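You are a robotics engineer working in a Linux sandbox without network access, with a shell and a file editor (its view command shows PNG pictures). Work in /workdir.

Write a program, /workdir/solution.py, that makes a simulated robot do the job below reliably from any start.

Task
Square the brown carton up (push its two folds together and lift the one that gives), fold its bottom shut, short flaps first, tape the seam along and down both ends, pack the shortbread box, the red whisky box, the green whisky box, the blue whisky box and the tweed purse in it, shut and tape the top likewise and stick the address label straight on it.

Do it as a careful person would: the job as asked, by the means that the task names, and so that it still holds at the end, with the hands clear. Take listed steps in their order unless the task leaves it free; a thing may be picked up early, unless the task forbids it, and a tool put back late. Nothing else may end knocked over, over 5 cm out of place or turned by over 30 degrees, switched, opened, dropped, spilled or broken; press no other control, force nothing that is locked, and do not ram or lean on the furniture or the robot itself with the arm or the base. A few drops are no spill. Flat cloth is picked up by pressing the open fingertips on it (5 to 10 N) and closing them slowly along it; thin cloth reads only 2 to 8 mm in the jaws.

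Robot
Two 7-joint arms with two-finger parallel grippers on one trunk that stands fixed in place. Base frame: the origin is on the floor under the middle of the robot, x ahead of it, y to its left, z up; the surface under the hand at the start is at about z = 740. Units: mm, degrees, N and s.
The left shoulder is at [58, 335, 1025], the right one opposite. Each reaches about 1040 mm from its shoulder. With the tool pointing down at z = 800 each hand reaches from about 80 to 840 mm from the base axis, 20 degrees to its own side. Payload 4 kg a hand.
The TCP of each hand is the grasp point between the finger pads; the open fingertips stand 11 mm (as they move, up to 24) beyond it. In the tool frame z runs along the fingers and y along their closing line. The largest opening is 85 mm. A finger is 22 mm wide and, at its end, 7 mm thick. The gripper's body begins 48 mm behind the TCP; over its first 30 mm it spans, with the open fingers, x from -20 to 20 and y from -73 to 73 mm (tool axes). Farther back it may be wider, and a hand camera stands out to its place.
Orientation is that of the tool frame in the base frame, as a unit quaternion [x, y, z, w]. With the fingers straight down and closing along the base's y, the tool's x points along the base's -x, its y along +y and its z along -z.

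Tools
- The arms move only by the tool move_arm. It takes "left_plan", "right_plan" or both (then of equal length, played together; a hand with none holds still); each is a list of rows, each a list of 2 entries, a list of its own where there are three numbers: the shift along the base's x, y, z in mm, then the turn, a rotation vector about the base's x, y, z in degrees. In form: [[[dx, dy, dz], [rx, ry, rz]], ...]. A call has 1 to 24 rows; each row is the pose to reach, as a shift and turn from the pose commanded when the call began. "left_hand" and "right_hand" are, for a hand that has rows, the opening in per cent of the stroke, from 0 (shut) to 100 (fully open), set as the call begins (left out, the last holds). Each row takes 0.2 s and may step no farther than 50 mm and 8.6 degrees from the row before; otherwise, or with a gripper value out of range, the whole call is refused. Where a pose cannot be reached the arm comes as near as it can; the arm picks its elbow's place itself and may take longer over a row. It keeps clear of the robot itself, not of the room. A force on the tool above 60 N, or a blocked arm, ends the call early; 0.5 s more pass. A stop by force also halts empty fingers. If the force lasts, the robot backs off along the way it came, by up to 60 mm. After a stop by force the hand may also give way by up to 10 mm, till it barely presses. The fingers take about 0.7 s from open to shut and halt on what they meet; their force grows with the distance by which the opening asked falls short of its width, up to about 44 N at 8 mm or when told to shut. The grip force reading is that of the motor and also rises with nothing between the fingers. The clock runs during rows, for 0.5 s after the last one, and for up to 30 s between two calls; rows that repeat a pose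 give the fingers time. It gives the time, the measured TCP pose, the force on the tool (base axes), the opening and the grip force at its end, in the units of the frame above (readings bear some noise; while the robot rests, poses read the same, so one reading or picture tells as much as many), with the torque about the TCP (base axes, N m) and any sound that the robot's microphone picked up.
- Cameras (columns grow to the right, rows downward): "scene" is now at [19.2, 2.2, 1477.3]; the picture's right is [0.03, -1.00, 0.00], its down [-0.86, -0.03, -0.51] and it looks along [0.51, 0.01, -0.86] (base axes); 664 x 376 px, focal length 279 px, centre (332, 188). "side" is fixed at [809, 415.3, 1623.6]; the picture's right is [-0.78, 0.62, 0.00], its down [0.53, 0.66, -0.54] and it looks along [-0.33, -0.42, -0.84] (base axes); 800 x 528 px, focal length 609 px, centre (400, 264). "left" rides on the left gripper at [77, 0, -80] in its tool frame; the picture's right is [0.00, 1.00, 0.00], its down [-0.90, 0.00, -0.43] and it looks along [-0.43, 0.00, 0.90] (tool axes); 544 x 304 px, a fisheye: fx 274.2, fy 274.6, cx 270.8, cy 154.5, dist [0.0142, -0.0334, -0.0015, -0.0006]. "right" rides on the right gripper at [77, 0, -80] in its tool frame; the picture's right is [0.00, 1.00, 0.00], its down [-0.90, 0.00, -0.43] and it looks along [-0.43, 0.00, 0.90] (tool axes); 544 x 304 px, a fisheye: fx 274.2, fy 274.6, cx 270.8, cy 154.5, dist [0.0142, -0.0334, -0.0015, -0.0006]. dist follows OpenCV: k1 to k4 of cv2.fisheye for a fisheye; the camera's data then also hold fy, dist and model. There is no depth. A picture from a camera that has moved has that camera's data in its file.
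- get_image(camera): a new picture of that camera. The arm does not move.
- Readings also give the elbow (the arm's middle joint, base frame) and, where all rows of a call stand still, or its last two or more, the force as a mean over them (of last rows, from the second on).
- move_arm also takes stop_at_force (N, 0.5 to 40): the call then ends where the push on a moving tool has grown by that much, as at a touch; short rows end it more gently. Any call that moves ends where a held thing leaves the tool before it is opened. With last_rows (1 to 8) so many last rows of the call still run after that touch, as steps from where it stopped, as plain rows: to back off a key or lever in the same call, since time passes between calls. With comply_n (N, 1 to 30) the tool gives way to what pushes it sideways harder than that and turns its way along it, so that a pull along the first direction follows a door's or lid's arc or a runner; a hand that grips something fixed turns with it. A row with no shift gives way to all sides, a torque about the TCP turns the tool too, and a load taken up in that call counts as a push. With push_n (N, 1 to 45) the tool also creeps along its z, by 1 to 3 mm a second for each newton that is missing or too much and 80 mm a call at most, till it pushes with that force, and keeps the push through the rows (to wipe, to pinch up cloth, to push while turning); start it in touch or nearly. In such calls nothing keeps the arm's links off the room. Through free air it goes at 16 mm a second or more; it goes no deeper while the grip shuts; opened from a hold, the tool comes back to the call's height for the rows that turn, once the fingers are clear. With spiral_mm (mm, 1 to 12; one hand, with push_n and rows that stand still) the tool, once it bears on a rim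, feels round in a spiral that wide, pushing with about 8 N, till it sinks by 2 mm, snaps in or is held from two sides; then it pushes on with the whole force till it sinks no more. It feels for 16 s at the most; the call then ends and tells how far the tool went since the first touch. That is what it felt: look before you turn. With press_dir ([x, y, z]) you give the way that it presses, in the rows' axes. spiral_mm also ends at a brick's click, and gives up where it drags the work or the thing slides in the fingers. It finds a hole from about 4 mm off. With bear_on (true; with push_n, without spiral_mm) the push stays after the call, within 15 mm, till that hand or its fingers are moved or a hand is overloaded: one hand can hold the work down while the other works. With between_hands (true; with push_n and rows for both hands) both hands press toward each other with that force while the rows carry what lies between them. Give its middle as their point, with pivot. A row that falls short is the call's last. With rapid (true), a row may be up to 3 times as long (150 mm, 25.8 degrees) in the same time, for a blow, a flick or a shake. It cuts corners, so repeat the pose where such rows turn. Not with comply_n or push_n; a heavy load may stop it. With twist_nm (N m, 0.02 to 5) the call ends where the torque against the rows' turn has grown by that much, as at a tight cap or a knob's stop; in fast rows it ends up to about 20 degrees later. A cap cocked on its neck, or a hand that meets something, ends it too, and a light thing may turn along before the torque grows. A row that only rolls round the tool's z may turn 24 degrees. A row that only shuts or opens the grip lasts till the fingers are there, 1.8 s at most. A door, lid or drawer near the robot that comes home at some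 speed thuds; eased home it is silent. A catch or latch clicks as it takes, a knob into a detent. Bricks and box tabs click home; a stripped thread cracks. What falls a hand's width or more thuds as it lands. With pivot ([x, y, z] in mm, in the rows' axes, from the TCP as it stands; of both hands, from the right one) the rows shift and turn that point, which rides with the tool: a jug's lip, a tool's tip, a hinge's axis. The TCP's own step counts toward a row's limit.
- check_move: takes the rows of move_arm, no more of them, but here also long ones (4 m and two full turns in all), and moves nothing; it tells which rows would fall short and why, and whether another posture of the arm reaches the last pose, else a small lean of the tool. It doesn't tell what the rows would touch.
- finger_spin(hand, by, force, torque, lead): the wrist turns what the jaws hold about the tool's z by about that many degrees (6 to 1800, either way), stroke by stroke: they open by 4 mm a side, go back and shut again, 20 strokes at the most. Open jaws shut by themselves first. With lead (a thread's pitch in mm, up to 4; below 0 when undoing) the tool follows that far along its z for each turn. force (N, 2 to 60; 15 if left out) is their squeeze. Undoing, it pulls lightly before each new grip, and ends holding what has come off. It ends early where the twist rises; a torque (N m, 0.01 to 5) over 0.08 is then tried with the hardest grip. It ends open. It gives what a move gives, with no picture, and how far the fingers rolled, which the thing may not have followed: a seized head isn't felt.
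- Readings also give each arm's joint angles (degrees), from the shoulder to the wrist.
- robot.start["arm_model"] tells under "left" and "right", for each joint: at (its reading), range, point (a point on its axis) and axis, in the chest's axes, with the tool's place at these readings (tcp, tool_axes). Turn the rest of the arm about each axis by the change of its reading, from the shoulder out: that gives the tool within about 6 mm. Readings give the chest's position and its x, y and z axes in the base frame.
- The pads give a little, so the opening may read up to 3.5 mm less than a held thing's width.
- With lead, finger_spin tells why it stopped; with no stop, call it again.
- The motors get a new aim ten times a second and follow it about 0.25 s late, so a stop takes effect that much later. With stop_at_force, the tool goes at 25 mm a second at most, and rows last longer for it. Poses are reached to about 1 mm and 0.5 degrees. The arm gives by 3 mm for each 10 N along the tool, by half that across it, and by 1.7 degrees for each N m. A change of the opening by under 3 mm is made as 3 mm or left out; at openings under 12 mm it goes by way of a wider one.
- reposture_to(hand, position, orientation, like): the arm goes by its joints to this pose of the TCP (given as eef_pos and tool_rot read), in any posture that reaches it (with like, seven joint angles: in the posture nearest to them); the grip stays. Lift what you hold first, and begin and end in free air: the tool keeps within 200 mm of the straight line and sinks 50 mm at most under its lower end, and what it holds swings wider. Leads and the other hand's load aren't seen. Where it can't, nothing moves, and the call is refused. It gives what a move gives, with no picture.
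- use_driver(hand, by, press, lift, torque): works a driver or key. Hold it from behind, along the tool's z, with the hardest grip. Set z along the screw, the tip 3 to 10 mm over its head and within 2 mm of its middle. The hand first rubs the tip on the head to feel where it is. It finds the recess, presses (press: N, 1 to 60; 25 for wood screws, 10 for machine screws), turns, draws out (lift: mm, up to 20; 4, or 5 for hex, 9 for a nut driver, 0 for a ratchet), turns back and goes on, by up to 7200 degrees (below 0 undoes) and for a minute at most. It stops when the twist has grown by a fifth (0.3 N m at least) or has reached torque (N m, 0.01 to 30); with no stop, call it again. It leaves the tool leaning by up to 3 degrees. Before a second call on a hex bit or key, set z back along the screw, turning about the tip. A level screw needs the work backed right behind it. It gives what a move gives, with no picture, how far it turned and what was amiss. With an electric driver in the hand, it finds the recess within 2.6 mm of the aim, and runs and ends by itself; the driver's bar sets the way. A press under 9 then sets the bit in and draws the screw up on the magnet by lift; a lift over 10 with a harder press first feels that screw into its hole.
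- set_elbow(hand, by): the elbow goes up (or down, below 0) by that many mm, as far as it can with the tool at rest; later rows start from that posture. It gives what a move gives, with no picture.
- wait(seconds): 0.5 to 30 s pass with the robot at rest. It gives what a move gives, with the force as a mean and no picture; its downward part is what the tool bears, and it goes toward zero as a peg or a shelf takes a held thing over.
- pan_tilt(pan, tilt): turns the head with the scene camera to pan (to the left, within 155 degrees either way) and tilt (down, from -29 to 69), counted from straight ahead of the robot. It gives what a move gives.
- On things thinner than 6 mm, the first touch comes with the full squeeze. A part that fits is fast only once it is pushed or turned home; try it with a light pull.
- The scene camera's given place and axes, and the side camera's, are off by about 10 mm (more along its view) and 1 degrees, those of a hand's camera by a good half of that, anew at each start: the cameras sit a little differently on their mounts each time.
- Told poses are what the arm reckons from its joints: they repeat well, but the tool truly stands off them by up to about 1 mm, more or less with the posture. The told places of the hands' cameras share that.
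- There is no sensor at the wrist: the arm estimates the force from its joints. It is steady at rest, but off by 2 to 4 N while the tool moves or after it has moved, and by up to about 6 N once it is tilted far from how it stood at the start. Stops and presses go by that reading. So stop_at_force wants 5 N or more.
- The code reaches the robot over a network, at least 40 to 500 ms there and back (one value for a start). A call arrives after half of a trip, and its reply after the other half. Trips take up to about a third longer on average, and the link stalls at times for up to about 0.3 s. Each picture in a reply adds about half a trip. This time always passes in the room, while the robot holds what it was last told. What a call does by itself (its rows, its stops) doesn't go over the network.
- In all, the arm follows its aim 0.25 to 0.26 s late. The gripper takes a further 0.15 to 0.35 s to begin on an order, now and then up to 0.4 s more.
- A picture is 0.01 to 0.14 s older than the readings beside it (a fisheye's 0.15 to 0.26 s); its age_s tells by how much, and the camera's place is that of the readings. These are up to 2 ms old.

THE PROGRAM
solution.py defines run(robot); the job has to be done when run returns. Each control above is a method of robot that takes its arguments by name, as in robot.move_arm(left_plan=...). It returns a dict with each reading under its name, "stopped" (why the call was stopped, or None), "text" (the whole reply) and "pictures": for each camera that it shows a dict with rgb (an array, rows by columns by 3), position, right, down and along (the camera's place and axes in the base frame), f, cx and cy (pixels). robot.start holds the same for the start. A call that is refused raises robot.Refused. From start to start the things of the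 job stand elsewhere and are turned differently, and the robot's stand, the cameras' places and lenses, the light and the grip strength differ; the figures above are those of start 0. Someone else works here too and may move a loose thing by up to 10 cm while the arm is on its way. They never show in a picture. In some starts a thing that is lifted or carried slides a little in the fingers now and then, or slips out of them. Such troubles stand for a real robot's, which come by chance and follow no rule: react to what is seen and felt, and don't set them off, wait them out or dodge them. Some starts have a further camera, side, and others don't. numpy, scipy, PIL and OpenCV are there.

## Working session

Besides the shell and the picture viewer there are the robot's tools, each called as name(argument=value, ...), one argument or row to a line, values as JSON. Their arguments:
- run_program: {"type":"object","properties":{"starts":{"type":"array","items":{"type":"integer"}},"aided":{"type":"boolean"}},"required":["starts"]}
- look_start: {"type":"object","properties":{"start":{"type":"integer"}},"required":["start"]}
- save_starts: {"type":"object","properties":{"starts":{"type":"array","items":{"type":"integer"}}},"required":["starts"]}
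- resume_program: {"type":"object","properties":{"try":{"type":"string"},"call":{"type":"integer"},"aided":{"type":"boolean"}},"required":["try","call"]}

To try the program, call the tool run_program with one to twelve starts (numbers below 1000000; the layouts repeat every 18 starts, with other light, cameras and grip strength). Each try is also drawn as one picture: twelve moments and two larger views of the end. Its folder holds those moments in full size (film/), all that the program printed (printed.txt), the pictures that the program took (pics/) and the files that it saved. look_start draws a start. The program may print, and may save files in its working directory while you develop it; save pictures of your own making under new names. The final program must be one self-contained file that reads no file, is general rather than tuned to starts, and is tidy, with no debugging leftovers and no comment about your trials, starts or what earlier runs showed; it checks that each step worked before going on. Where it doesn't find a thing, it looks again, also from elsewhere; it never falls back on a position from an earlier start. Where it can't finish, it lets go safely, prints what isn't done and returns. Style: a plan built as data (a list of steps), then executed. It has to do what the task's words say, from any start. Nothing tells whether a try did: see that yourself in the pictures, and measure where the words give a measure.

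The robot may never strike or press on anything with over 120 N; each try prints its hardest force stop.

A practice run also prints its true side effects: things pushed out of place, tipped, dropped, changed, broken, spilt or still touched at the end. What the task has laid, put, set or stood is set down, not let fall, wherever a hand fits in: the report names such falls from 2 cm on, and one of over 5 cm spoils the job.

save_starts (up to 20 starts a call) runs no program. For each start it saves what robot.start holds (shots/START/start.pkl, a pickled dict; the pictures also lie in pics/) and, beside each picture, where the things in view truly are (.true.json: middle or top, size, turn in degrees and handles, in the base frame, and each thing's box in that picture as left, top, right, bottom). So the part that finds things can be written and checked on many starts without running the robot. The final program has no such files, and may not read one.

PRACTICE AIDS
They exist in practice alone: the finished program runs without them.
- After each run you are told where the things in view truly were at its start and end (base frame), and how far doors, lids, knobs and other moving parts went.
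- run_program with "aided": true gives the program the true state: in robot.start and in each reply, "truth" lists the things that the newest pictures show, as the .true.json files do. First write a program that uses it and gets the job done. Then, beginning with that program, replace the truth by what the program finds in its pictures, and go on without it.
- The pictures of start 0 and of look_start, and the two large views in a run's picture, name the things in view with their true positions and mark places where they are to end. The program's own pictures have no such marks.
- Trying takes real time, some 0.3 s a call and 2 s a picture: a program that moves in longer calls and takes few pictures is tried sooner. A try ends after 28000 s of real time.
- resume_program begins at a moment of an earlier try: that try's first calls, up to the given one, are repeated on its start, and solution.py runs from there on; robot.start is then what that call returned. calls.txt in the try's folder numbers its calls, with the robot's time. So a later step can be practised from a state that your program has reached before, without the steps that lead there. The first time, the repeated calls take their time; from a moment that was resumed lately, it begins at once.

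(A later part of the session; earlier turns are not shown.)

```bash
cd /workdir && cat src/b_vision.py
```

```text
# ---------------------------------------------------------------- finding the things

class Senses(Arms):
    """Knows where the things are, from the pictures."""

    def __init__(self, robot):
        super().__init__(robot)
        self.mounts = {c: np.eye(4) for c in CAMERAS}  # how each camera sits off its told place
        self.gains = {c: np.ones(3) for c in CAMERAS}
        self.room = flat_pose(200, 0, 0)  # the middle of the table's front edge; till it is seen, as near as may be
        self.flat = self.carton = self.gun = self.label = self.in_hand = None
        self.things = {}
        self.flaps = np.zeros((2, 2))  # of the bottom and the top, the angles of the short and the long flaps
        self.corner = 90
        self.missed = False  # whether the last look with the hands poised found nothing

    def view(self, camera, loaded=True):
        balls = []
        for h in HANDS:
            extra = [vec(*[(0, side * (self.width(h) / 2 + out), z, radius) for side in (1, -1)
                           for out, z, radius in ((5, 10, 19), (8, -12, 21), (22, -36, 25))])] + self.load[h] * loaded
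            arm = np.c_[arm_balls(h, self.joints(h), extra)]
            balls += [arm[22:]] if h == camera else [arm[:10], arm[12:]]
        picture = self.robot.get_image(camera=camera)["pictures"][camera]
        return View(camera, picture, np.vstack(balls), self.mounts[camera], self.gains[camera])

    def look(self, loaded=True):
        return [self.view(camera, loaded) for camera in CAMERAS]

    def look_round(self, *pans):
        views = []
        for pan in (*pans, 0):
            self.robot.pan_tilt(pan=pan, tilt=58)
            views.append(self.view("scene"))
        return views

    def look_from(self, hand, target, yaw, height):
        ahead = turn(Z, yaw * SIDE[hand]) @ X
        self.travel(hand, viewpoint(target + (Z - 0.4 * ahead) * height, target, -ahead))
        return self.view(hand)

    def upper_flaps(self):
        """The angles of the short and the long flaps at the end that is up."""
        return self.flaps[int(self.carton[2, 2] > 0)]

    def top(self):
        """The middle of the upper face as it is with the flaps shut; x runs along the seam."""
        return flat_pose(*self.carton[:2, 3], wrap(yaw_of(self.carton), 180), self.carton[2, 3] + HALF[2] + CARD)

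    def carton_at(self, place, skew=0, *bends):
        flaps = self.flaps[:, [1, 0, 1, 0]]
        flaps[int(place[2, 2] > 0), :len(bends)] += bends
        return carton_shape(place, flaps, self.corner + skew)

    def others(self, name):
        """The blocks of everything that may hide this thing."""
        shapes = {n: box_shape(n, place) for n, place in self.things.items()}
        if self.carton is not None:
            shapes["carton"] = self.carton_at(self.carton)
        if self.gun is not None and self.in_hand is None:
            shapes["tape gun"] = {None: gun_blocks(self.gun)}
        if self.label is not None:
            shapes["label"] = label_shape(self.label)
        return [b for n, shape in shapes.items() if n != name for b in blocks_of(shape)]

    def locate(self, name, views, shape_at, guesses, spread=(), step=12):
        """The best fit of a shape from any of the guesses: its place and further parameters, or None."""
        best, least = None, 0.55
        for guess in guesses:
            if least > 0.8 and norm((guess - best[0])[:3, 3]) + norm(difference(guess, best[0])[1]) < 15:
                break
            values, share, doubt = fit(views, lambda v: shape_at(moved(guess, v), *v[3:]), (20, 20, 10, *spread),
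                                       self.others(name), step=step)
            self.note(name, moved(guess, values), values, share, doubt)
            if share > least and doubt[:3].max() < 5:
                best, least = (moved(guess, values), values[3:]), share + 0.05
        return best

    def note(self, *args):
        pass

    def anywhere(self, views, shape_at, height, period):
        """Likely places of a thing on the free part of the table."""
        return search(views, shape_at, self.room @ pose((280, 0, height)), (288, 480), range(0, period, 12), 12, 4)

    def find(self, name, shape_at, old, within, spread=()):
        """Looks for a thing near its old place, and then from elsewhere and everywhere.

        With within, the hands are poised for it and stay so; the thing may then have moved by that much."""
        views = self.look()
        for attempt in range(4):
            guesses = [old] + search(views, shape_at, old, (120, 120), range(-48, 49, 12), count=4)
            if attempt > 1:
                guesses += search(views, shape_at, pose(at(self.room, (280, 0, old[2, 3] - TABLE)), old[:3, :3]),
                                  (288, 480), range(0, 360, 15), 12)
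            found = self.locate(name, views, shape_at, guesses, spread)
            if within:
                self.missed = not found and not self.missed
                found = found or (old, np.zeros(len(spread)))
                if self.missed or sum(norm(d) for d in difference(old, found[0])) > within:
                    old[:] = found[0]
                    raise Moved(f"the {name} has moved")
            if found:
                return found
            free = [h for h in HANDS if not self.load[h]]
            self.park(*free)
            views = self.look_round(20 * (-1) ** attempt) + [self.view(h) for h in HANDS]
            if attempt:
                views.append(self.look_from(max(free, key=lambda h: SIDE[h] * old[1, 3]), old[:3, 3], 0, 260 + 40 * attempt))
        raise Trouble(f"the {name} is not to be seen")

    def find_flat(self, within=None):
        self.flat = self.find("flat carton", flat_shape, self.flat, within)[0]

    def find_gun(self, within=None):
        self.gun = self.find("tape gun", gun_shape, self.gun, within)[0]

    def find_label(self, within=None):
        self.label = self.find("label", label_shape, self.label, within)[0]

    def find_thing(self, name, within=None):
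        self.things[name] = self.find(name, lambda place: box_shape(name, place), self.things[name], within)[0]

    def find_carton(self, within=None):
        self.carton, values = self.find("carton", self.carton_at, self.carton, within, (2, 10, 10, 10, 10))
        self.corner += values[0]

    def find_held_gun(self):
        def grip(v):
            return pose((v[1], 0, v[2])) @ self.in_hand @ pose(rot=turn(Y, v[0]))

        tool = self.tool("right")
        values, share, doubt = fit(self.look(loaded=False), lambda v: gun_shape(tool @ inv(grip(v))), (8, 5, 2),
                               self.others("tape gun"), step=6)
        self.note("held gun", tool @ inv(grip(values)), values, share, doubt)
        self.in_hand = grip(values)
        self.load["right"] = [gun_balls(self.in_hand)]

    def balance(self, views):
        """Evens out the cameras' colours, by the green of the table."""
        points = vec(*product(range(390, 700, 12), range(-700, 700, 12), [TABLE]))
        for camera in CAMERAS:
            rgb = np.concatenate([v.sample(v.rgb, points) for v in views if v.name == camera])
            green = (rgb[:, 1] - rgb[:, 0]) / (rgb.sum(1) + 30)
            gain = TABLE_COLOUR / np.median(rgb[green > np.percentile(green, 70)], 0)
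            self.gains[camera] *= gain
            for view in views:
                view.rgb *= np.float32(gain if view.name == camera else 1)

    def first_sight(self, name, views, shape_at, height, period):
        for pan in (0, 20, -20):
            views = self.look_round(pan) + views if pan else views
            found = self.locate(name, views, shape_at, self.anywhere(views[:1], shape_at, height, period))
            if found:
                return found[0]
        raise Trouble(f"the {name} is not to be seen")

    def calibrate(self, views):
        """Finds how the cameras sit on their mounts, from views of the flat carton."""
        def shape_of(v):
            for camera, change in zip(CAMERAS, v[3:].reshape(3, 6)):
                self.mounts[camera][:] = pose(change[:3], Rotation.from_rotvec(np.radians(change[3:])).as_matrix())
            return flat_shape(moved(self.flat, v))

        spread = [30, 30, 5] + [8, 8, 14, 0.8, 0.8, 0.8] + [4, 4, 8, 0.4, 0.4, 0.4] * 2
        values, share, doubt = fit(views, shape_of, spread, [], (40, 20, 8, 3, 3))
        shape_of(values)
        self.flat = moved(self.flat, values)
        self.note("flat carton", self.flat, values, share, doubt)
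        if share < 0.7:
            raise Moved("the cameras disagree about the flat carton")

    def fit_room(self, views, room):
        values, share, _ = fit(views, lambda v: table_shape(moved(room, v)), (50, 200, 5), [], (150, 60, 25, 10), 30)
        return moved(room, values), share

    def survey(self):
        self.park(*HANDS)
        views = self.look_round(25, -25)[::-1] + [self.view(h) for h in HANDS]
        self.balance(views)
        room, = search(views, table_shape, flat_pose(300, 0, 0), (200, 0), range(-21, 22, 3), 20, 1)
        self.room = max((self.fit_room(views, room @ pose(Y * aside)) for aside in range(-240, 241, 80)), key=lambda r: r[1])[0]
        flat = self.first_sight("flat carton", views[:1], flat_shape, 0, 360)

        def slots(frame):
            lines = [at(frame, [(s, t, 11) for t in (-115, -100, -85, -70, 70, 85, 100, 115)]) for s in range(28, 53, 3)]
            light = [views[0].read(views[0].rgb, views[0].project(line)[None]).mean() for line in lines]
            return min(light[2:-2]) / (light[0] + light[-1])

        self.flat = min(flat, flat @ pose(SHORT * X, turn(Z, 180)), key=slots)
        middle = at(self.flat, X * SHORT / 2)
        views += [self.look_from(h, middle, *way) if way else self.park(h)
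                  for h in HANDS for way in ((0, 320), (90, 200), (180, 280), None)]
        views = list(filter(None, views))
        self.calibrate(views)
        self.room = self.fit_room(views, self.room)[0]
        views = self.look_round(15, -15)[::-1] + [self.view(h) for h in HANDS]
        self.gun = self.first_sight("tape gun", views, gun_shape, 29, 360)
        label = self.first_sight("label", views, label_shape, 75, 180)
        self.label = moved(label, (0, 0, 180 * (label[:3, 0] @ self.room[:3, 0] < 0)))
        for name, size in GOODS.items():
            self.things[name] = self.first_sight(name, views, lambda place: box_shape(name, place), size[2] / 2, 180)

    def check_square(self):
        self.find_carton()
        if abs(self.corner - 90) > 18:
            raise Trouble("the carton does not stand square")

    def check_flaps(self, short, long):
        """Makes sure that the upper flaps now stand at these angles rather than as before."""
        views, flaps, shares = self.look(), self.upper_flaps(), []
        before = flaps.copy()
        for flaps[:] in (before, (short, long)):
            shares.append(fit(views, lambda v: self.carton_at(moved(self.carton, v), *v[3:]), (20, 20, 10, 2, 5, 5, 5, 5),
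                              self.others("carton"))[1])
        print("flaps", np.round(100 * vec(*shares)))
        if shares[1] < shares[0] - 0.05:
            flaps[:] = before
            raise Trouble("the flaps have not stayed as they were bent")

    def check_tape(self):
        """Makes sure that the seam and both end walls are more orange than the card beside them."""
        self.find_carton()
        top, walls = self.top(), blocks_of(self.carton_at(self.carton))
        views = self.look() + [self.look_from("left", at(top, (135, 0, -20)), 180, 210)]

        def orange(along, height, asides):
            points = at(top, list(product([along], asides, height + vec(-1, 0, 1))))
            return np.median(np.r_[0, *[v.sample(v.hues() @ np.float32((1, -1)), points, walls) for v in views]])

        marks = [(-116, -30), *product(range(-90, 91, 30), [3]), (116, -28)]
        excess = [orange(*m, (-12, -7, 7, 12)) - orange(*m, (-52, -44, 44, 52)) for m in marks]
        print("tape", np.round(excess))
        if min(excess) < 4:
            raise Trouble("the tape does not cover the seam and both ends")

    def shows_colour(self, colour, points):
        """The share of these points at which the cameras see a colour."""
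        walls = blocks_of(self.carton_at(self.carton))
        share = np.r_[0, *[v.sample(v.likeness(colour), points, walls) for v in self.look()]].mean()
        print(colour, round(100 * share))
        return share

    def check_label(self):
        self.park(*HANDS)
        self.find_carton()
        self.find_label()
        on_top = inv(self.top()) @ self.label
        print("label", on_top[:3, 3], wrap(yaw_of(on_top), 180))
        if abs(wrap(yaw_of(on_top), 180)) > 4:
            raise Trouble("the label is not straight")
```

```bash
cd /workdir && sed -n 1,360p src/c_job.py
```

```text
# ---------------------------------------------------------------- the job

def touching(point, rot, towards, width=0):
    """The tool's pose with the fingertip edge that leads in a direction at this point."""
    lead = 11 * np.clip(30 * rot[:, 0] @ towards, -1, 1)
    return tip_pose(point - rot[:, 0] * lead, rot, width)


def raised(frame, by):
    return shifted(frame, Z * by)


class Job(Senses):

    def fixed_blocks(self):
        leaflets = block(self.room @ pose((492, 0, 0), turn(Y, 20)), (0, -1200, 0), (300, 1200, 288))
        return [block(self.room, low, high) for low, high in FURNITURE] + [leaflets]

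    def label_blocks(self):
        return [block(self.label, (-57, -38, -5), (57, 38, 0)), block(self.label, (-35, -50, -75), (85, 50, -62)),
                block(self.label, (-28, -23, -75), (57, 23, 0))]

    def loose_blocks(self):
        blocks = [block(place, -vec(*GOODS[name]) / 2, vec(*GOODS[name]) / 2) for name, place in self.things.items()]
        if self.label is not None:
            blocks += self.label_blocks()
        if self.gun is not None and self.in_hand is None:
            blocks += gun_blocks(self.gun)
        return blocks

    def carton_blocks(self):
        if self.carton is None:
            return []
        low, high = self.extent()
        spread = Y * FLAP * sin(max(0, -self.flaps[1][1]))
        return [block(self.carton, low, high), block(self.carton, HALF * (-1, -1, 1) - spread, high + spread)]

    def obstacles(self):
        return self.fixed_blocks() + self.loose_blocks() + self.carton_blocks()

    def clearance(self, hand, q, links_only=False, other_arm=True):
        """Also keeps a held gun from lying level, as it may then droop in the fingers."""
        gap = super().clearance(hand, q, links_only, other_arm)
        if hand == "right" and self.in_hand is not None and not links_only:
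            gap = np.minimum(gap, 130 - 150 * np.abs(forward(hand, q)[1][..., 2, :] @ self.in_hand[2, :3]))
        return gap

    def extent(self):
        heights = [CARD + FLAP * cos(np.clip(min(angles), 0, 90)) - CARD * (min(angles) <= 0) for angles in self.flaps]
        return -HALF - Z * heights[0], HALF + Z * heights[1]

    def awkwardness(self, paths, avoid=()):
        """The cost of paths for the arms, with that of coming near things or each other, or at first near avoid."""
        balls = np.vstack([HAND_BALLS[2:], (0, 0, -HAND, 60)])
        centres = [np.array([at(p, balls[:, :3]) for p in path]) for path in paths.values()]
        gap = min((distance_to(self.fixed_blocks() + self.loose_blocks(), c) - balls[:, 3]).min() for c in centres)
        gap = min(gap, (distance_to(avoid, centres[0][:2]) - balls[:, 3]).min())
        if len(centres) == 2:
            apart = norm(centres[0][:, :, None] - centres[1][:, None]) - balls[:, 3] - balls[:, 3:]
            gap = min(gap, apart.min() - 10)
        return sum(self.rate(h, path)[1][0] for h, path in paths.items()) + 0.5 * max(0, 10 - gap) ** 2

    def easiest(self, paths_of, *choices, avoid=()):
        """The combination of choices whose paths suit the arms best."""
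        return min(product(*choices), key=lambda c: self.awkwardness(paths_of(*c), avoid))

    def both(self, path_of, **options):
        return self.move(**{h: path_of(h) for h in HANDS}, **options)

    def squeeze(self, left, right, force):
        self.move(left, right, step=50, degrees=8.5, push_n=force, between_hands=True)

    # ------------------------------------------------------------ squaring up

    def flat_room(self, flat):
        """How much room the flat carton and a finger at each fold have at this place."""
        blocks = self.loose_blocks()
        rim = [(s, t, 10) for s in np.linspace(-110, 260, 13) for t in np.linspace(-125, 125, 9)]
        folds = at(flat, [(-135, 0, 10), (285, 0, 10)])
        return min(distance_to(blocks, folds).min() - 16, distance_to(blocks, at(flat, rim)).min() + 10,
                   at(inv(self.room), folds)[:, 0].min() - 90, 600 - folds[:, 0].max(),
                   20 - abs(wrap(yaw_of(flat) + 90)))

    def slide_way(self, start, goal):
        """Poses for the middle of the flat carton that swerve round the loose things."""
        rim = [(s, t, 0) for s in np.linspace(-185, 185, 13) for t in np.linspace(-125, 125, 9)]

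        def way(swerve):
            return [shifted(between(start, goal, f), swerve * min(1, 4 * f, 4 - 4 * f)) for f in np.linspace(0, 1, 25)]

        def cost(swerve):
            points = np.array([at(p, rim) for p in way(swerve)])
            gaps = np.minimum(distance_to(self.loose_blocks(), points), 490 - at(inv(self.room), points)[..., 0])
            return (np.maximum(0, 15 - gaps.min(1)) ** 2).sum() + norm(swerve)

        return way(min(vec(*product(range(-100, 101, 20), range(-100, 101, 20), [0])), key=cost))

    def lay_flat(self):
        """Slides the flat carton under two fingertips till its folds lie left and right, and free."""
        self.find_flat()
        goal = max((self.room @ flat_pose(*p, 0) for p in product(range(140, 221, 20), range(0, 91, 10), (-98, -90, -82))),
                   key=self.flat_room)
        centre = pose((SHORT / 2, 0, 10))
        for _ in range(7):
            if self.flat_room(self.flat) >= min(0, self.flat_room(goal) - 8):
                return
            start, angle = self.flat @ centre, wrap(yaw_of(goal) - yaw_of(self.flat))
            pieces = int(abs(angle) // 50 + 1)
            frames = [p @ inv(start) for p in self.slide_way(start, goal @ centre)[:24 // pieces + 1]]
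            rot = turn(Z, -angle / pieces / 2) @ axes(-Z, -X)
            rows = {h: [f @ tip_pose(start[:3, 3] + rot[:, 1] * SIDE[h] * 100, rot) for f in frames] for h in HANDS}
            self.grip(left=0, right=0)
            self.travel_both({h: [raised(rows[h][0], 100), *rows[h][::4]] for h in HANDS})
            self.find_flat(within=20)
            self.both(lambda h: raised(rows[h][0], 4), step=20)
            self.both(lambda h: [rows[h][0]] * 5 + rows[h], step=12, push_n=8, press_dir=[0, 0, -1])
            self.both(lambda h: raised(self.aim[h], 150), step=25)
            self.flat = frames[-1] @ self.flat
            self.find_flat()
        raise Trouble("the flat carton does not slide")

    def square_up(self):
        a, b = self.flat[:3, 0], self.flat[:3, 1]
        middle = self.flat[:3, 3].copy()

        def stop(s, lean, height=0.8):
            return touching(middle + a * s + Z * (height + 22 * sin(lean)), turn(b, -lean) @ axes(-Z, -a), a, 10)

        def lifter(s, height, lean=0):
            return touching(middle + a * s + Z * height, turn(b, lean) @ axes(-Z, a), -a, 10)

        def arc(angle):
            return lifter(LONG / 2 + SHORT * cos(angle) + CARD * sin(angle), SHORT * sin(angle) - 5)

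        def catch(angle, sink=0, back=0):
            z, y = -cos(60) * a - sin(60) * Z, -sin(60) * a + cos(60) * Z
            corner = middle + a * (LONG / 2 + (SHORT - sink) * cos(angle)) + Z * (CARD + (SHORT - sink) * sin(angle))
            corner += CARD * (Z + a * np.tan(np.radians(90 - max(angle, 80) / 2)))
            tips = corner - 20 * (a / np.tan(np.radians(max(angle, 60))) + Z) + 20 * y
            return pose(tips - z * 22 + (a + Z) * 0.7 * back, axes(z, b))

        self.grip(left=34, right=34)
        self.travel("left", stop(-117, 6, 90), stop(-117, 6), push=a)
        self.travel("right", lifter(266, 90, -4), lifter(266, 1, -4), push=a)
        self.find_flat(within=5)
        self.move(stop(-117, 6, 10), lifter(266, 10, -4))
        self.move([stop(-117, 6), stop(-106, 6)], [lifter(266, 1, -4), lifter(256, 1, -4)], step=5)
        for force, rise, inward, n in ((42, 12, 0, 8), (22, 35, 6, 8), (6, 6, 2, 4)):
            rows = [shifted(self.aim["right"], (Z * rise - a * inward) * (i + 1) / n) for i in range(n)]
            self.squeeze([self.aim["left"]] * n, rows, force)
        middle += a * ((at(self.tool("left"), (-11, 0, 23.5)) - middle) @ a + 111)
        angles = range(30, 86, 5)
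        self.move([stop(-111 - 2 * sin(t), np.clip(t - 40, 6, 30)) for t in angles], [arc(t) for t in angles],
                  step=20, hold=12)
        self.move(right=[arc(t) for t in range(80, 19, -10)] + [lifter(265, 80)], step=25)
        self.move([stop(-122, 30), stop(-114, 30)], [lifter(265, 140), lifter(265, 200)], right_width=40, step=20)
        self.travel("right", catch(28, 0, 70), catch(90), catch(131))
        self.move(right=[catch(28, 0, 25), catch(28)], step=12)
        self.move(right=[catch(t, 2 * np.clip((t - 60) / 30, 0, 1)) for t in range(30, 97, 6)], step=20)
        self.move(right=catch(96, 2), hold=5, push_n=20, press_dir=[0, 0, -1], bear_on=True)
        sink = catch(96)[2, 3] - self.tool("right")[2, 3] + 5
        self.move(left=stop(-124, 30), step=4)
        self.move(left=[stop(-140, 30, 45), stop(-250, 30, 200)])
        self.aim["right"] = raised(self.tool("right"), -5)
        self.move(right=[catch(t, sink * np.clip((126 - t) / 20, 0, 1)) for t in range(102, 133, 6)], step=20)
        self.wait(8)
        self.move(right=[catch(t, sink * np.clip((126 - t) / 20, 0, 0.6)) for t in range(126, 89, -6)], step=20)
        self.move(right=catch(90, 0, 70), step=15)
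        self.carton = pose(middle + Z * HALF[1], axes(b, a))

    # ------------------------------------------------------------ carrying the carton between both hands

    def resting(self, frame, lift=0):
        """The carton's pose at the height at which it stands on the table."""
        low, high = self.extent()
        down = frame[2, :3]
        out = frame.copy()
        out[2, 3] = TABLE + lift - np.minimum(down * low, down * high).sum()
        return out

    def carry(self, spot, roll, swivel, leans, phases, rise):
        """Rolls and swivels the carton on to a spot, held by the walls that face left and right."""
        start = self.carton
        k = np.argmax(np.abs((turn(Z, swivel / 2) @ start[:3, :3])[1, :2]))
        across = start[:3, k] * np.sign(start[1, k])
        frames = [self.resting(pose(start[:3, 3] + f * (spot - start[:3, 3]),
                                    turn(Z, swivel * f) @ turn(across, roll * f) @ start[:3, :3]), 10)
                  for f in np.linspace(0, 1, 16)]
        end = self.resting(frames[-1])

        def held(h, slant, frame, gap=0):
            out, down = SIDE[h] * across, turn(across, slant[1] * (np.sign(roll) or SIDE[h])) @ -Z
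            rot = axes(-out * cos(slant[0]) + down * sin(slant[0]), -down)
            point = start[:3, 3] + turn(across, -roll) @ Z * rise + out * (HALF[k] + gap)
            return frame @ inv(start) @ touching(point, rot, -out, 85)

        def way(h, *slant):
            return [raised(held(h, slant, start, 40), 40), held(h, slant, start, 40),
                    *[held(h, slant, f) for f in frames[::3]],
                    held(h, slant, end, 25), raised(held(h, slant, end, 40), 40)]

        slants = {h: self.easiest(lambda *slant: {h: way(h, *slant)}, leans, phases) for h in HANDS}
        path = {h: way(h, *slants[h]) for h in HANDS}
        self.grip(left=85, right=85)
        self.travel_both(path)
        self.find_carton(within=12)
        self.both(lambda h: path[h][1])
        self.both(lambda h: held(h, slants[h], start), step=10)
        self.squeeze([self.aim["left"]] * 5, [self.aim["right"]] * 5, 15)
        gap = {h: (self.tool(h) - held(h, slants[h], start))[:3, 3] @ across * SIDE[h] for h in HANDS}
        self.squeeze(*[[held(h, slants[h], f, gap[h]) for f in frames] for h in HANDS], 15)
        self.squeeze(*[[raised(self.aim[h], -d) for d in (3, 6, 8, 10, 11)] for h in HANDS], 12)
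        self.both(lambda h: held(h, slants[h], end, gap[h] + 25), step=8)
        self.both(lambda h: path[h][-1])
        self.carton = end @ inv(start) @ shifted(start, across * (gap["left"] - gap["right"]) / 2)

    def work_spot(self):
        """A spot in easy reach of both hands, away from the loose things."""
        spots = at(self.room, list(product(range(140, 231, 10), range(-70, 101, 10), [20])))
        merit = np.minimum(distance_to(self.loose_blocks(), spots), 205) - 0.15 * np.abs(spots[:, 1])
        return spots[np.argmax(merit - 0.3 * np.maximum(0, np.abs(spots[:, 0] - 470) - 20))]

    def roll_over(self, angle, leans, phases, rise=0):
        self.find_carton()
        across = self.carton[:3, np.argmax(np.abs(self.carton[1, :2]))]
        self.carry(self.work_spot(), angle, np.degrees(np.arctan(across[0] / across[1])), leans, phases, rise)

    def place_for_tape(self, leans, rise):
        """Swivels the carton to the place where the gun has the most room."""
        self.find_carton()
        height = self.top()[2, 3] - TABLE
        corners = np.concatenate([at(inv(into), half * vec(*product((-1, 0, 1), (-1, 0, 1), [0])))
                                  for into, half in self.loose_blocks()])

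        def room(place):
            top = self.room @ flat_pose(*place, height)
            crowding = max(0, 20 - distance_to([block(top, (-113, -78, -300), (113, 78, 0))], corners).min())
            elbow_room = (norm(at(top, (-85, 0, 0))[:2] - SHOULDER["left"][:2]) - 265) / 2
            return min(25, elbow_room, self.taping_room(top)) - crowding / 2 - abs(top[1, 3]) / 30 - abs(place[2]) / 15

        places = sorted(product((135, 175), (-30, 30, 90, 150), (-18, -3, 12)), key=room)[-3:]
        place = max(((max(135, d + i), y + j, yaw + k) for d, y, yaw in places
                     for i, j, k in product((-20, 0, 20), (-25, 0, 25), (-8, 0, 8))), key=room)
        print("place", place, round(room(place)))
        self.swivel_to(self.room @ flat_pose(*place), leans, rise)

    def place_for_label(self):
        self.find_carton()
        self.swivel_to(flat_pose(*at(self.room, (np.clip(500 - self.room[0, 3], 160, 250), 200, 0))[:2], -45), (50, 65), 10)

    def swivel_to(self, goal, leans, rise):
        while True:
            angle = wrap(yaw_of(goal) - yaw_of(self.carton), 180)
            self.carry(goal[:3, 3], 0, angle / (abs(angle) // 62 + 1), leans, (-15, 0, 15), rise)
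            if abs(angle) < 62:
                return
            self.find_carton()

    # ------------------------------------------------------------ flaps

    def flap_path(self, h, long, out, lean, sway, angles, lever=52):
        """Poses that take shut fingers to a flap (2), push it through angles (13) and leave it (6).

        A flap stands upright at 0 degrees and is shut at 90."""
        top, face = self.top(), np.sign(angles[-1])
        hinge = top[:3, 3] + out * (SHORT if long else LONG) / 2 - Z * (CARD if long else 6.5)
        side = np.cross(Z, out)
        side *= np.sign(side @ (SHOULDER[h] - hinge))
        rot = axes(-out * sin(lean) - side * sin(sway) - Z * cos(lean), out)

        def on_flap(angle):
            along, normal = Z * cos(angle) - out * sin(angle), face * (out * cos(angle) + Z * sin(angle))
            bulk = 11 * abs(rot[:, 0] @ normal) + 7 * abs(rot[:, 1] @ normal)
            return tip_pose(hinge + along * lever + normal * (CARD * (face > 0) + bulk), rot)

        ready = shifted(on_flap(0), face * out * (20 + FLAP * abs(sin(angles[0]))))
        back = [on_flap(t) for t in np.linspace(angles[-1], angles[-1] - face * 65, 5)]
        return [raised(ready, 97 - lever), ready, *[on_flap(t) for t in np.linspace(0, angles[-1], 13)],
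                *back, raised(back[-1], top[2, 3] + 125 - back[-1][2, 3])]

    def bend(self, long, angles, hold):
        """Pushes a pair of flaps through these angles, one with each hand."""
        self.find_carton()
        top = self.top()

        def paths(sign, lean_left, lean_right, sway):
            return {h: self.flap_path(h, long, top[:3, int(long)] * sign * SIDE[h], lean, sway, angles)
                    for h, lean in zip(HANDS, (lean_left, lean_right))}

        sideways = top[1, int(long)]
        if abs(sideways) > 0.7:
            rows = paths(*self.easiest(paths, [np.sign(sideways)], (20, 30), (20, 30), (0, 12)))
        else:
            rows = paths(*self.easiest(paths, (1, -1), (0, 12, 24), (0, 12, 24), (0, 12)))
        self.grip(left=0, right=0)
        self.travel_both(rows)
        self.find_carton(within=8)
        self.both(lambda h: rows[h][1:15], step=15)
        if angles[-1] > 100:
            self.both(lambda h: self.aim[h], hold=8, push_n=13, press_dir=[0, 0, -1])
        self.wait(hold)
        self.both(lambda h: rows[h][15:], step=20)

    def best_flap_path(self, h, long, out, angles, aside=(0, 0, 0)):
        def paths(slant):
            return {h: [shifted(p, aside) for p in self.flap_path(h, long, out, *slant, angles, 55)]}

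        return paths(*self.easiest(paths, ((24, 0), (24, 12), (30, 0), (30, 12), (18, 22))))[h]

    def shut_top(self):
        """The goods keep the short flaps from being creased hard, so a hand holds them till a long one does."""
        self.find_carton()
        top = self.top()
        b = top[:3, 1]
        rot = axes(-Z * cos(8) - b * sin(8), b)

        def span(a, angle, back=0):
            pad = a * (LONG / 2 - 63 * sin(angle) + CARD * cos(angle)) + Z * (63 * cos(angle) - 4)
            return touching(top[:3, 3] + pad + a * (back - 42.5) + b * 25, rot, -Z, 85)

        def shorts(a):
            return ([raised(span(a, 0, 20), 40), span(a, 0, 20), *[span(a, t) for t in np.linspace(0, 95, 13)]],
                    self.best_flap_path("right", False, -a, (0, 99), -20 * b))

        left, short = min(shorts(top[:3, 0]), shorts(-top[:3, 0]),
                          key=lambda pair: self.awkwardness({h: path[:15] for h, path in zip(HANDS, pair)}))
        first = self.best_flap_path("right", True, -b, (-30, 90))
        second = self.best_flap_path("left", True, b, (-30, 92))
        self.grip(left=85, right=0)
        self.travel_both({"left": left, "right": short})
        self.find_carton(within=8)
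        self.move(left[1:], short[1:15], step=15)
        self.move(right=short[15:], step=20)
        self.travel("right", *first)
        self.move(right=first[1:11], step=15)
        self.move(left=raised(left[-1], 130), step=20)
        self.move(right=first[11:15], step=15)
        self.grip(left=0)
        self.move(right=self.aim["right"], hold=5, push_n=15, press_dir=[0, 0, -1], bear_on=True)
        self.travel("left", *second)
        self.move(left=second[1:15], step=15)
        self.move(left=self.aim["left"], hold=5, push_n=13, press_dir=[0, 0, -1])
        self.wait(8)
        self.move(second[15:], first[15:], step=20)

    # ------------------------------------------------------------ taping

    def taping_room(self, top):
        """How much room the right arm and the gun have, at the least, while taping a carton at this place."""
        path = [over_seam(top, *p) @ GUN_GRIP for p in TAPE_WAY]
        q = postures("right", path[0], 12)
        if not len(q):
            return -1e3
        track, miss = follow("right", q, subdivide([path], 70, 15)[0])
        centres, radii = arm_balls("right", track, [gun_balls(GUN_GRIP)[2:]])
        shoulder = block(pose(SHOULDER["left"]), (-60, -90, -290), (120, 150, 100))
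        gap = (distance_to(OWN_BODY + self.fixed_blocks() + [shoulder], centres) - radii).min((0, 2))
        return (np.minimum(gap, 2 * joint_margin(track).min(0)) - 5 * np.maximum(0, miss - 3)).max()
```

```bash
cd /workdir && sed -n 360,700p src/c_job.py
```

```text
        return (np.minimum(gap, 2 * joint_margin(track).min(0)) - 5 * np.maximum(0, miss - 3)).max()

    def take_gun(self):
        if self.load["right"]:
            return
        self.find_gun()
        taping = self.rate("right", [over_seam(self.top(), *p) @ GUN_GRIP for p in TAPE_WAY])[0]
        self.grip(right=42)
        self.travel("right", raised(self.gun @ GUN_GRIP, 90), *self.gun_lift(self.gun), then=taping[:1])
        self.find_gun(within=25)
        grasp = self.gun @ GUN_GRIP
        self.move(right=[raised(grasp, 60), grasp], step=20)
        self.grip(right=0)
        if abs(self.width("right") - 22) > 4:
            self.grip(right=50)
            raise Trouble("the fingers have missed the gun's handle")
        self.in_hand = GUN_GRIP
        self.load["right"] = [gun_balls(self.in_hand)]
        self.move(right=self.gun_lift(self.gun), step=12, degrees=4)

    def gun_lift(self, gun):
        """The hand's way up from a place of the gun, whose head may lie under the label's edge."""
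        def free(back):
            head = at(gun, (0, 10, 45)) - self.room[:3, 0] * back
            return self.label is None or distance_to(self.label_blocks(), head) > 45

        back = -self.room[:3, 0] * next(filter(free, range(10, 120, 10)), 120)
        return [shifted(gun @ pose(34.5 * Y, turn(X, roll)) @ pose(-34.5 * Y) @ GUN_GRIP, by) for by, roll in (
            (8 * Z, 0), (back + 10 * Z, 0), (back + (0, 20, 80), 20), (back + (0, 110, 190), 58))]

    def return_gun(self):
        way = [p @ inv(GUN_GRIP) @ self.in_hand for p in self.gun_lift(self.gun)[::-1]]
        self.travel("right", *way)
        self.move(right=way[1:], step=12, degrees=4)
        self.move(right=raised(self.gun @ self.in_hand, -1), step=4)
        self.load["right"], self.in_hand = [], None
        self.grip(right=42)
        self.move(right=raised(self.aim["right"], 100), step=25)

    def gun_pose(self, *place):
        return over_seam(self.top(), *place) @ self.in_hand

    def roller(self):
        return (inv(self.top()) @ self.tool("right") @ inv(self.in_hand))[[0, 2], 3]

    def holding_path(self, lean, side):
        """The left hand's poses to straddle the seam's near end (3), change to the left flap (4) and leave (1)."""
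        straddle = touching(vec(-85, 0, 0), axes(vec(sin(lean), 0, -cos(lean)), -X), -Z, 70)
        hold = touching(vec(0, 55, 0), axes(vec(0, -sin(35), -cos(35)), turn(Z, side) @ -X), -Z)
        return [self.top() @ shifted(p, by) for p, by in (
            (straddle, 80 * Z), (straddle, 40 * Z), (straddle, Z), (straddle, 25 * Z), (straddle, (0, 90, 25)),
            (hold, (0, 20, 25)), (hold, 8 * Z), (hold, (0, 30, 70)))]

    def hold_seam(self):
        lane = [b for p in TAPE_WAY[-3:] for b in gun_blocks(over_seam(self.top(), *p))]
        self.holding = min(product((15, 25, 6), (0, -30)),
                           key=lambda c: self.rate("left", self.holding_path(*c), lane=lane)[1][0])
        self.grip(left=70)
        self.travel("left", *self.holding_path(*self.holding), lane=lane)
        self.find_carton(within=15)
        self.move(left=self.holding_path(*self.holding)[1:3], step=10)
        self.move(left=self.aim["left"], hold=5, push_n=18, press_dir=[0, 0, -1], bear_on=True)
        self.upper_flaps()[:] = 90, 90
        self.find_carton(within=40)

    def tape_path(self):
        return [self.gun_pose(*p) for p in TAPE_WAY]

    def tape_ready(self):
        self.find_carton()
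        self.travel("right", self.gun_pose(30, 90, 85, 100), then=self.rate("right", self.tape_path())[0][:1])
        self.travel("right", *self.tape_path())
        self.find_held_gun()

    def roll(self, *places, **options):
        """Takes the roller slowly through places (along, height, pitch)."""
        self.move(right=[self.gun_pose(*p) for p in places], step=5, degrees=3, **options)

    def press_wall(self, along, height, pitch):
        """Brings the roller against an end wall, till it pushes well or begins to pry the fingers apart."""
        outward = np.sign(along)
        self.roll((along + 13 * outward, height, pitch), (along + 7 * outward, height, pitch), hold=2)
        self.aim["right"] = self.tool("right")
        free, width = self.force("right"), self.width("right")
        for along in along - outward * vec(3, 6, 9, 12):
            self.roll((along, height, pitch), hold=2)
            push = outward * (self.force("right") - free) @ self.top()[:3, 0]
            print("wall", round(along, 1), round(push, 1), round(self.width("right") - width, 1), self.roller())
            if push > 5.5 or self.width("right") > width + 0.7:
                break
        return along

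    def tape(self):
        self.move(right=[self.gun_pose(150, -15, 58, 30), self.gun_pose(142, -38, 56)], step=30)
        along = self.press_wall(125, -38, 56)
        self.roll((along, -6, 56), (124, 13, 56), (117, 21, 64), (102, 20, 86), (102, 16, 86), hold=2)
        press = dict(push_n=float(np.clip(13 + self.force("right")[2], 6, 15)), press_dir=[0, 0, -1])
        self.roll((102, 16, 86), hold=7, **press)
        self.roll((-5, self.roller()[1], 86), hold=2, **press)
        self.hold_flap()
        self.roll((-102, self.roller()[1], 96), hold=2, **press)
        height = self.roller()[1] - 12
        self.roll((-112, height + 14, 104), (-130, height + 12, 112), (-133, height + 8, 128))
        along = self.press_wall(-125, height - 9, 143)
        self.roll((along + 1, height - 44, 143))
        print(self.roller(), self.force("right"), self.width("right"))
        for pitch in (128, 122, 116):
            self.roll((along + 2, height - 44, pitch), hold=2)
            if "snap" in self.state["text"]:
                break
        self.move(right=self.tape_path()[-2:], step=12)
        self.move(left=self.holding_path(*self.holding)[7], step=20)

    def hold_flap(self):
        path = self.holding_path(*self.holding)
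        self.move(left=path[3], step=15)
        self.move(left=path[4:7], left_width=0)
        self.move(left=raised(path[6], -5), hold=6, push_n=18, press_dir=[0, 0, -1], bear_on=True)

    # ------------------------------------------------------------ packing

    def packing_path(self, name, pick_side, put_side, slant):
        """Poses above a thing, on it, lifted, above the carton and in it."""
        (_, width, height), (lower_at, _, floor), place = GOODS[name], PACKING[name], self.things[name]
        lean, depth = turn(Y, slant[0]), 19 - width / 2 * abs(sin(slant[1]))
        grasp = place @ tip_pose(Z * (height / 2 - depth), turn(X, slant[1]) @ axes(-Z, pick_side * X) @ lean, width)
        put = self.top() @ tip_pose(vec(lower_at, 0, floor + height - depth), axes(-Z, put_side * Y) @ lean, width)
        nearer = np.clip(max(place[0, 3] - 670, place[0, 3] - self.room[0, 3] - 380), 0, 80)
        return [shifted(grasp, (-nearer / 4, 0, 80)), grasp, shifted(grasp, (-nearer, 0, 200)),
                raised(put, 93 - floor), put]

    def take_thing(self, name):
        if any(self.load.values()):
            return
        self.find_carton()
        self.find_thing(name)

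        def paths(hand, *way):
            return {hand: self.packing_path(name, *way)}

        walls, hands = self.carton_blocks(), HANDS[:1 if self.things[name][1, 3] > 100 else 2]
        for slants in ([(0, 0)], [(12, 0), (0, 9), (0, -9)], [(20, 0), (14, 12), (14, -12), (0, 17), (0, -17)]):
            h, *way = self.taken = self.easiest(paths, hands, (1, -1), (1, -1), slants, avoid=walls)
            if self.awkwardness(paths(h, *way), walls) < 150:
                break
        self.park(HANDS[h == "left"])
        self.grip(**{h: GOODS[name][1] + 22})
        self.travel(h, *self.packing_path(name, *way))
        self.find_thing(name, within=25)
        _, grasp, lifted = self.packing_path(name, *way)[:3]
        self.move(**{h: [raised(grasp, 45), grasp]}, step=20)
        self.grip(**{h: GOODS[name][1] - 4})
        print("grip", self.state[h + "_gripper_force"], self.width(h))
        if self.state[h + "_gripper_force"] < 4:
            raise Trouble(f"the fingers have missed the {name}")
        self.load[h] = [vec((35, 0, 20, 30), (-35, 0, 20, 30))]
        self.move(**{h: [raised(grasp, 45), lifted]}, step=30)

    def put_thing(self, name):
        """Lowers a thing into the carton, crosswise, and moves it along, which shoves its neighbour aside."""
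        (_, width, height), (lower_at, shove_to, floor), (h, *way) = GOODS[name], PACKING[name], self.taken
        self.find_carton()
        self.move(**{h: self.packing_path(name, *way)[3]}, step=30)
        self.find_carton(within=15)
        above, put = self.packing_path(name, *way)[3:]
        self.move(**{h: [above, raised(put, 25)]}, step=30)
        shove = self.top()[:3, 0] * (shove_to - lower_at)
        if shove.any():
            self.move(**{h: [raised(put, 5), shifted(raised(put, 5), shove)]}, step=8)
        self.move(**{h: shifted(raised(put, -6), shove)}, step=3, stop_at_force=6, may_stop=True)
        if self.tool(h)[2, 3] > put[2, 3] + 18:
            raise Trouble(f"the {name} does not go down")
        self.load[h] = []
        self.grip(**{h: width + 8})
        self.move(**{h: raised(self.aim[h], 93 - floor)}, step=30)
        upper_face = product(shove_to + vec(-12, -6, 0, 6, 12), range(-36, 37, 6), [floor + height])
        if self.shows_colour(name.split()[0], at(self.top(), list(upper_face))) < 0.0:
            raise Trouble(f"the {name} is not in the carton")
        del self.things[name]

    # ------------------------------------------------------------ the label

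    def take_label(self):
        if self.load["right"]:
            return
        self.find_label()

        def paths(yaw, side):
            grasp = self.label @ label_grip(yaw, side)
            return {"right": [raised(grasp @ pose((0, 0, -50)), 70), grasp @ pose((0, 0, -45)), grasp]}

        choice = self.easiest(paths, (-60, -45, -30, -20), (1, -1))
        self.grip(right=24)
        self.travel("right", *paths(*choice)["right"])
        self.find_label(within=20)
        _, ready, grasp = paths(*choice)["right"]
        self.move(right=ready, step=15)
        self.move(right=grasp, step=8)
        self.grip(right=0)
        self.label_grip = label_grip(*choice)
        self.move(right=[raised(grasp, 20), raised(grasp, 80)], step=6)
        self.load["right"] = [vec((0, 0, 60, 60))]

    def stick_label(self):
        self.find_carton()

        def target(yaw):
            return self.top() @ pose(rot=turn(Z, yaw)) @ pose((0, 35, 0))

        def paths(yaw):
            return {"right": [target(yaw) @ pose((along - 42, 0, height), turn(Y, dip)) @ pose(42 * X) @ self.label_grip
                              for along, height, dip in ((14, 115, 0), (14, 58, 8), (7, 27, 22))]}

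        def pads(along, height, side):
            label = target(yaw)
            rot = axes(-label[:3, 0] * sin(15) - Z * cos(15), side * label[:3, 0])
            return touching(at(label, (along, -2, height)), rot, -Z, 36)

        yaw, = self.easiest(paths, (0, 180))
        side, = self.easiest(lambda s: {"left": [pads(130, 90, s), pads(40, 0, s), pads(-50, 0, s)]}, (1, -1))
        press = dict(push_n=12, press_dir=[0, 0, -1])
        self.grip(left=36)
        self.travel("left", pads(130, 90, side), pads(40, 0, side), pads(-50, 0, side))
        self.travel("right", *paths(yaw)["right"])
        self.find_carton(within=30)
        self.load["right"] = []
        _, low, laid = paths(yaw)["right"]
        self.move(right=low, step=15)
        self.move(right=laid, step=4)
        self.move(left=[pads(44, 40, side), pads(44, 6, side)], step=20)
        self.move(left=pads(44, 2, side), hold=6, bear_on=True, **press)
        self.grip(right=14)
        self.move(right=laid @ pose((0, 0, -60)), step=6)
        self.move(right=raised(laid @ pose((0, 0, -90)), 60))
        for along in (25, 8, -10, -28, -47):
            self.move(left=[raised(self.aim["left"], 12), pads(along, 10, side), pads(along, 2, side)], step=10)
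            self.move(left=self.aim["left"], hold=8, **press)
        self.move(left=shifted(self.aim["left"], target(yaw)[:3, 0] * 104), step=5, **press)
        self.move(left=raised(self.aim["left"], 100), step=20)
        self.label = target(yaw)

    # ------------------------------------------------------------ mishaps

    def back_off(self):
        """Lifts the hands clear after a mishap, with what they still hold."""
        for h in HANDS:
            if self.load[h] and (self.state[h + "_gripper_force"] < 4 or self.in_hand is not None and self.width(h) < 10):
                self.load[h], self.in_hand = [], None
            self.aim[h] = self.tool(h)
            self.move(**{h: raised(self.aim[h], np.clip(TABLE + 260 - self.aim[h][2, 3], 0, 200))}, step=15, may_stop=True)

    def let_go(self):
        """Puts down what is held and takes the hands away."""
        if self.in_hand is not None:
            self.return_gun()
        for h in HANDS:
            if self.load[h]:
                down = TABLE + 25 - self.aim[h][2, 3]
                self.move(**{h: raised(self.aim[h], down)}, stop_at_force=8, may_stop=True)
                self.load[h] = []
                self.grip(**{h: self.width(h) + 12})
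        self.back_off()
        self.park(*HANDS)


def label_grip(yaw, side):
    """The hand's pose on the label's near left corner; the label's x runs along it, away from the robot."""
    ahead = turn(Z, yaw) @ vec(cos(6), 0, -sin(6))
    return tip_pose(vec(-42, 16, -1), axes(ahead, side * np.cross(Z, ahead)))


def gun_blocks(gun):
    return [block(gun, (-295, 24, -29), (-160, 45, 20)), block(gun, (-60, -12, -29), (12, 50, 29)),
            block(gun, (-158, 35, -29), (-50, 85, 29)), block(gun, (-135, 8, -29), (-75, 112, 29))]


def gun_balls(grip):
    balls = vec((0, 4, 0, 30), (-50, 30, 0, 36), (-104, 60, 0, 58), (-235, 34, 0, 18), (-283, 34, 0, 18))
    return np.c_[at(inv(grip), balls[:, :3]), balls[:, 3]]


def over_seam(top, along, height, pitch, aside=0):
    """The gun's pose with its roller at this place over the seam, along which it runs towards the robot."""
    return pose(at(top, (along, -aside, height)), axes(-top[:3, 1], -top[:3, 0] * cos(pitch) - Z * sin(pitch)))


GUN_GRIP = pose((-184, 34.5, -1), axes(vec(-sin(20), 0, -cos(20)), -X))
TAPE_WAY = [(150, 10, 60, 100), (142, -38, 56), (125, 14, 56), (102, 14, 86), (-5, 12, 86),
            (-108, 12, 100), (-135, -9, 143), (-125, -46, 143), (-145, -40, 125), (-140, 40, 110)]
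PACKING = {  # counted from the middle of the top: where along the seam a thing goes down, where it ends, its floor
    "shortbread box": (-35, -35, -100.5), "red whisky box": (32, -16, -104), "green whisky box": (39, 39, -100.5),
    "blue whisky box": (-38, -38, -65), "tweed purse": (30, 30, -65)}
TAPING = [(Job.take_gun,), (Job.tape_ready,), (Job.hold_seam,), (Job.tape,), (Job.return_gun,), (Job.check_tape,)]

PLAN = [  # steps, each with its actions; a step that goes wrong is begun again
    ("find the things", (Job.survey,)),
    ("square the carton up", (Job.lay_flat,), (Job.square_up,), (Job.check_square,)),
    ("turn its bottom up", (Job.roll_over, 90, (20, 27, 35, 45), (-45, -30, -15, -5))),
    ("fold the short bottom flaps", (Job.bend, False, (0, 132), 20), (Job.check_flaps, 88, 0)),
    ("turn the bottom seam lengthwise", (Job.place_for_tape, (65, 80), 20)),
    ("fold the long bottom flaps", (Job.bend, True, (0, 91), 8), (Job.check_flaps, 88, 53)),
    ("tape the bottom", *TAPING),
    ("lay the carton on its side", (Job.roll_over, -90, (20, 27, 35), (-75, -60, -45))),
    ("stand it upright", (Job.roll_over, -90, (20, 27, 35, 42), (-85, -75, -60), 8)),
    ("spread the long top flaps", (Job.bend, True, (0, -60), 4), (Job.check_flaps, 0, -33)),
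    *[(f"pack the {name}", (Job.take_thing, name), (Job.put_thing, name)) for name in GOODS],
    ("fold the top shut", (Job.shut_top,), (Job.check_flaps, 75, 53)),
    ("turn the top seam lengthwise", (Job.place_for_tape, (50, 65), 10)),
    ("tape the top", *TAPING),
    ("turn the parcel for the label", (Job.place_for_label,)),
    ("stick the label on", (Job.take_label,), (Job.stick_label,)),
    ("check the label", (Job.check_label,)),
]


def carry_out(job, step, actions, tries=4):
    for _ in range(tries):
        try:
            for action, *arguments in actions:
                action(job, *arguments)
            return True
        except Moved as news:
            print(f"{step}: {news}")
        except (Trouble, job.robot.Refused) as trouble:
            print(f"{step}: {trouble}")
            job.back_off()
    return False


def run(robot):
    job = Job(robot)
    for k, (step, *actions) in enumerate(PLAN):
        if not carry_out(job, step, actions):
            carry_out(job, "let go", [(Job.let_go,)], 2)
            print("Not done:", "; ".join(step for step, *_ in PLAN[k:]))
            return
    print("The parcel is packed, taped and labelled.")
```

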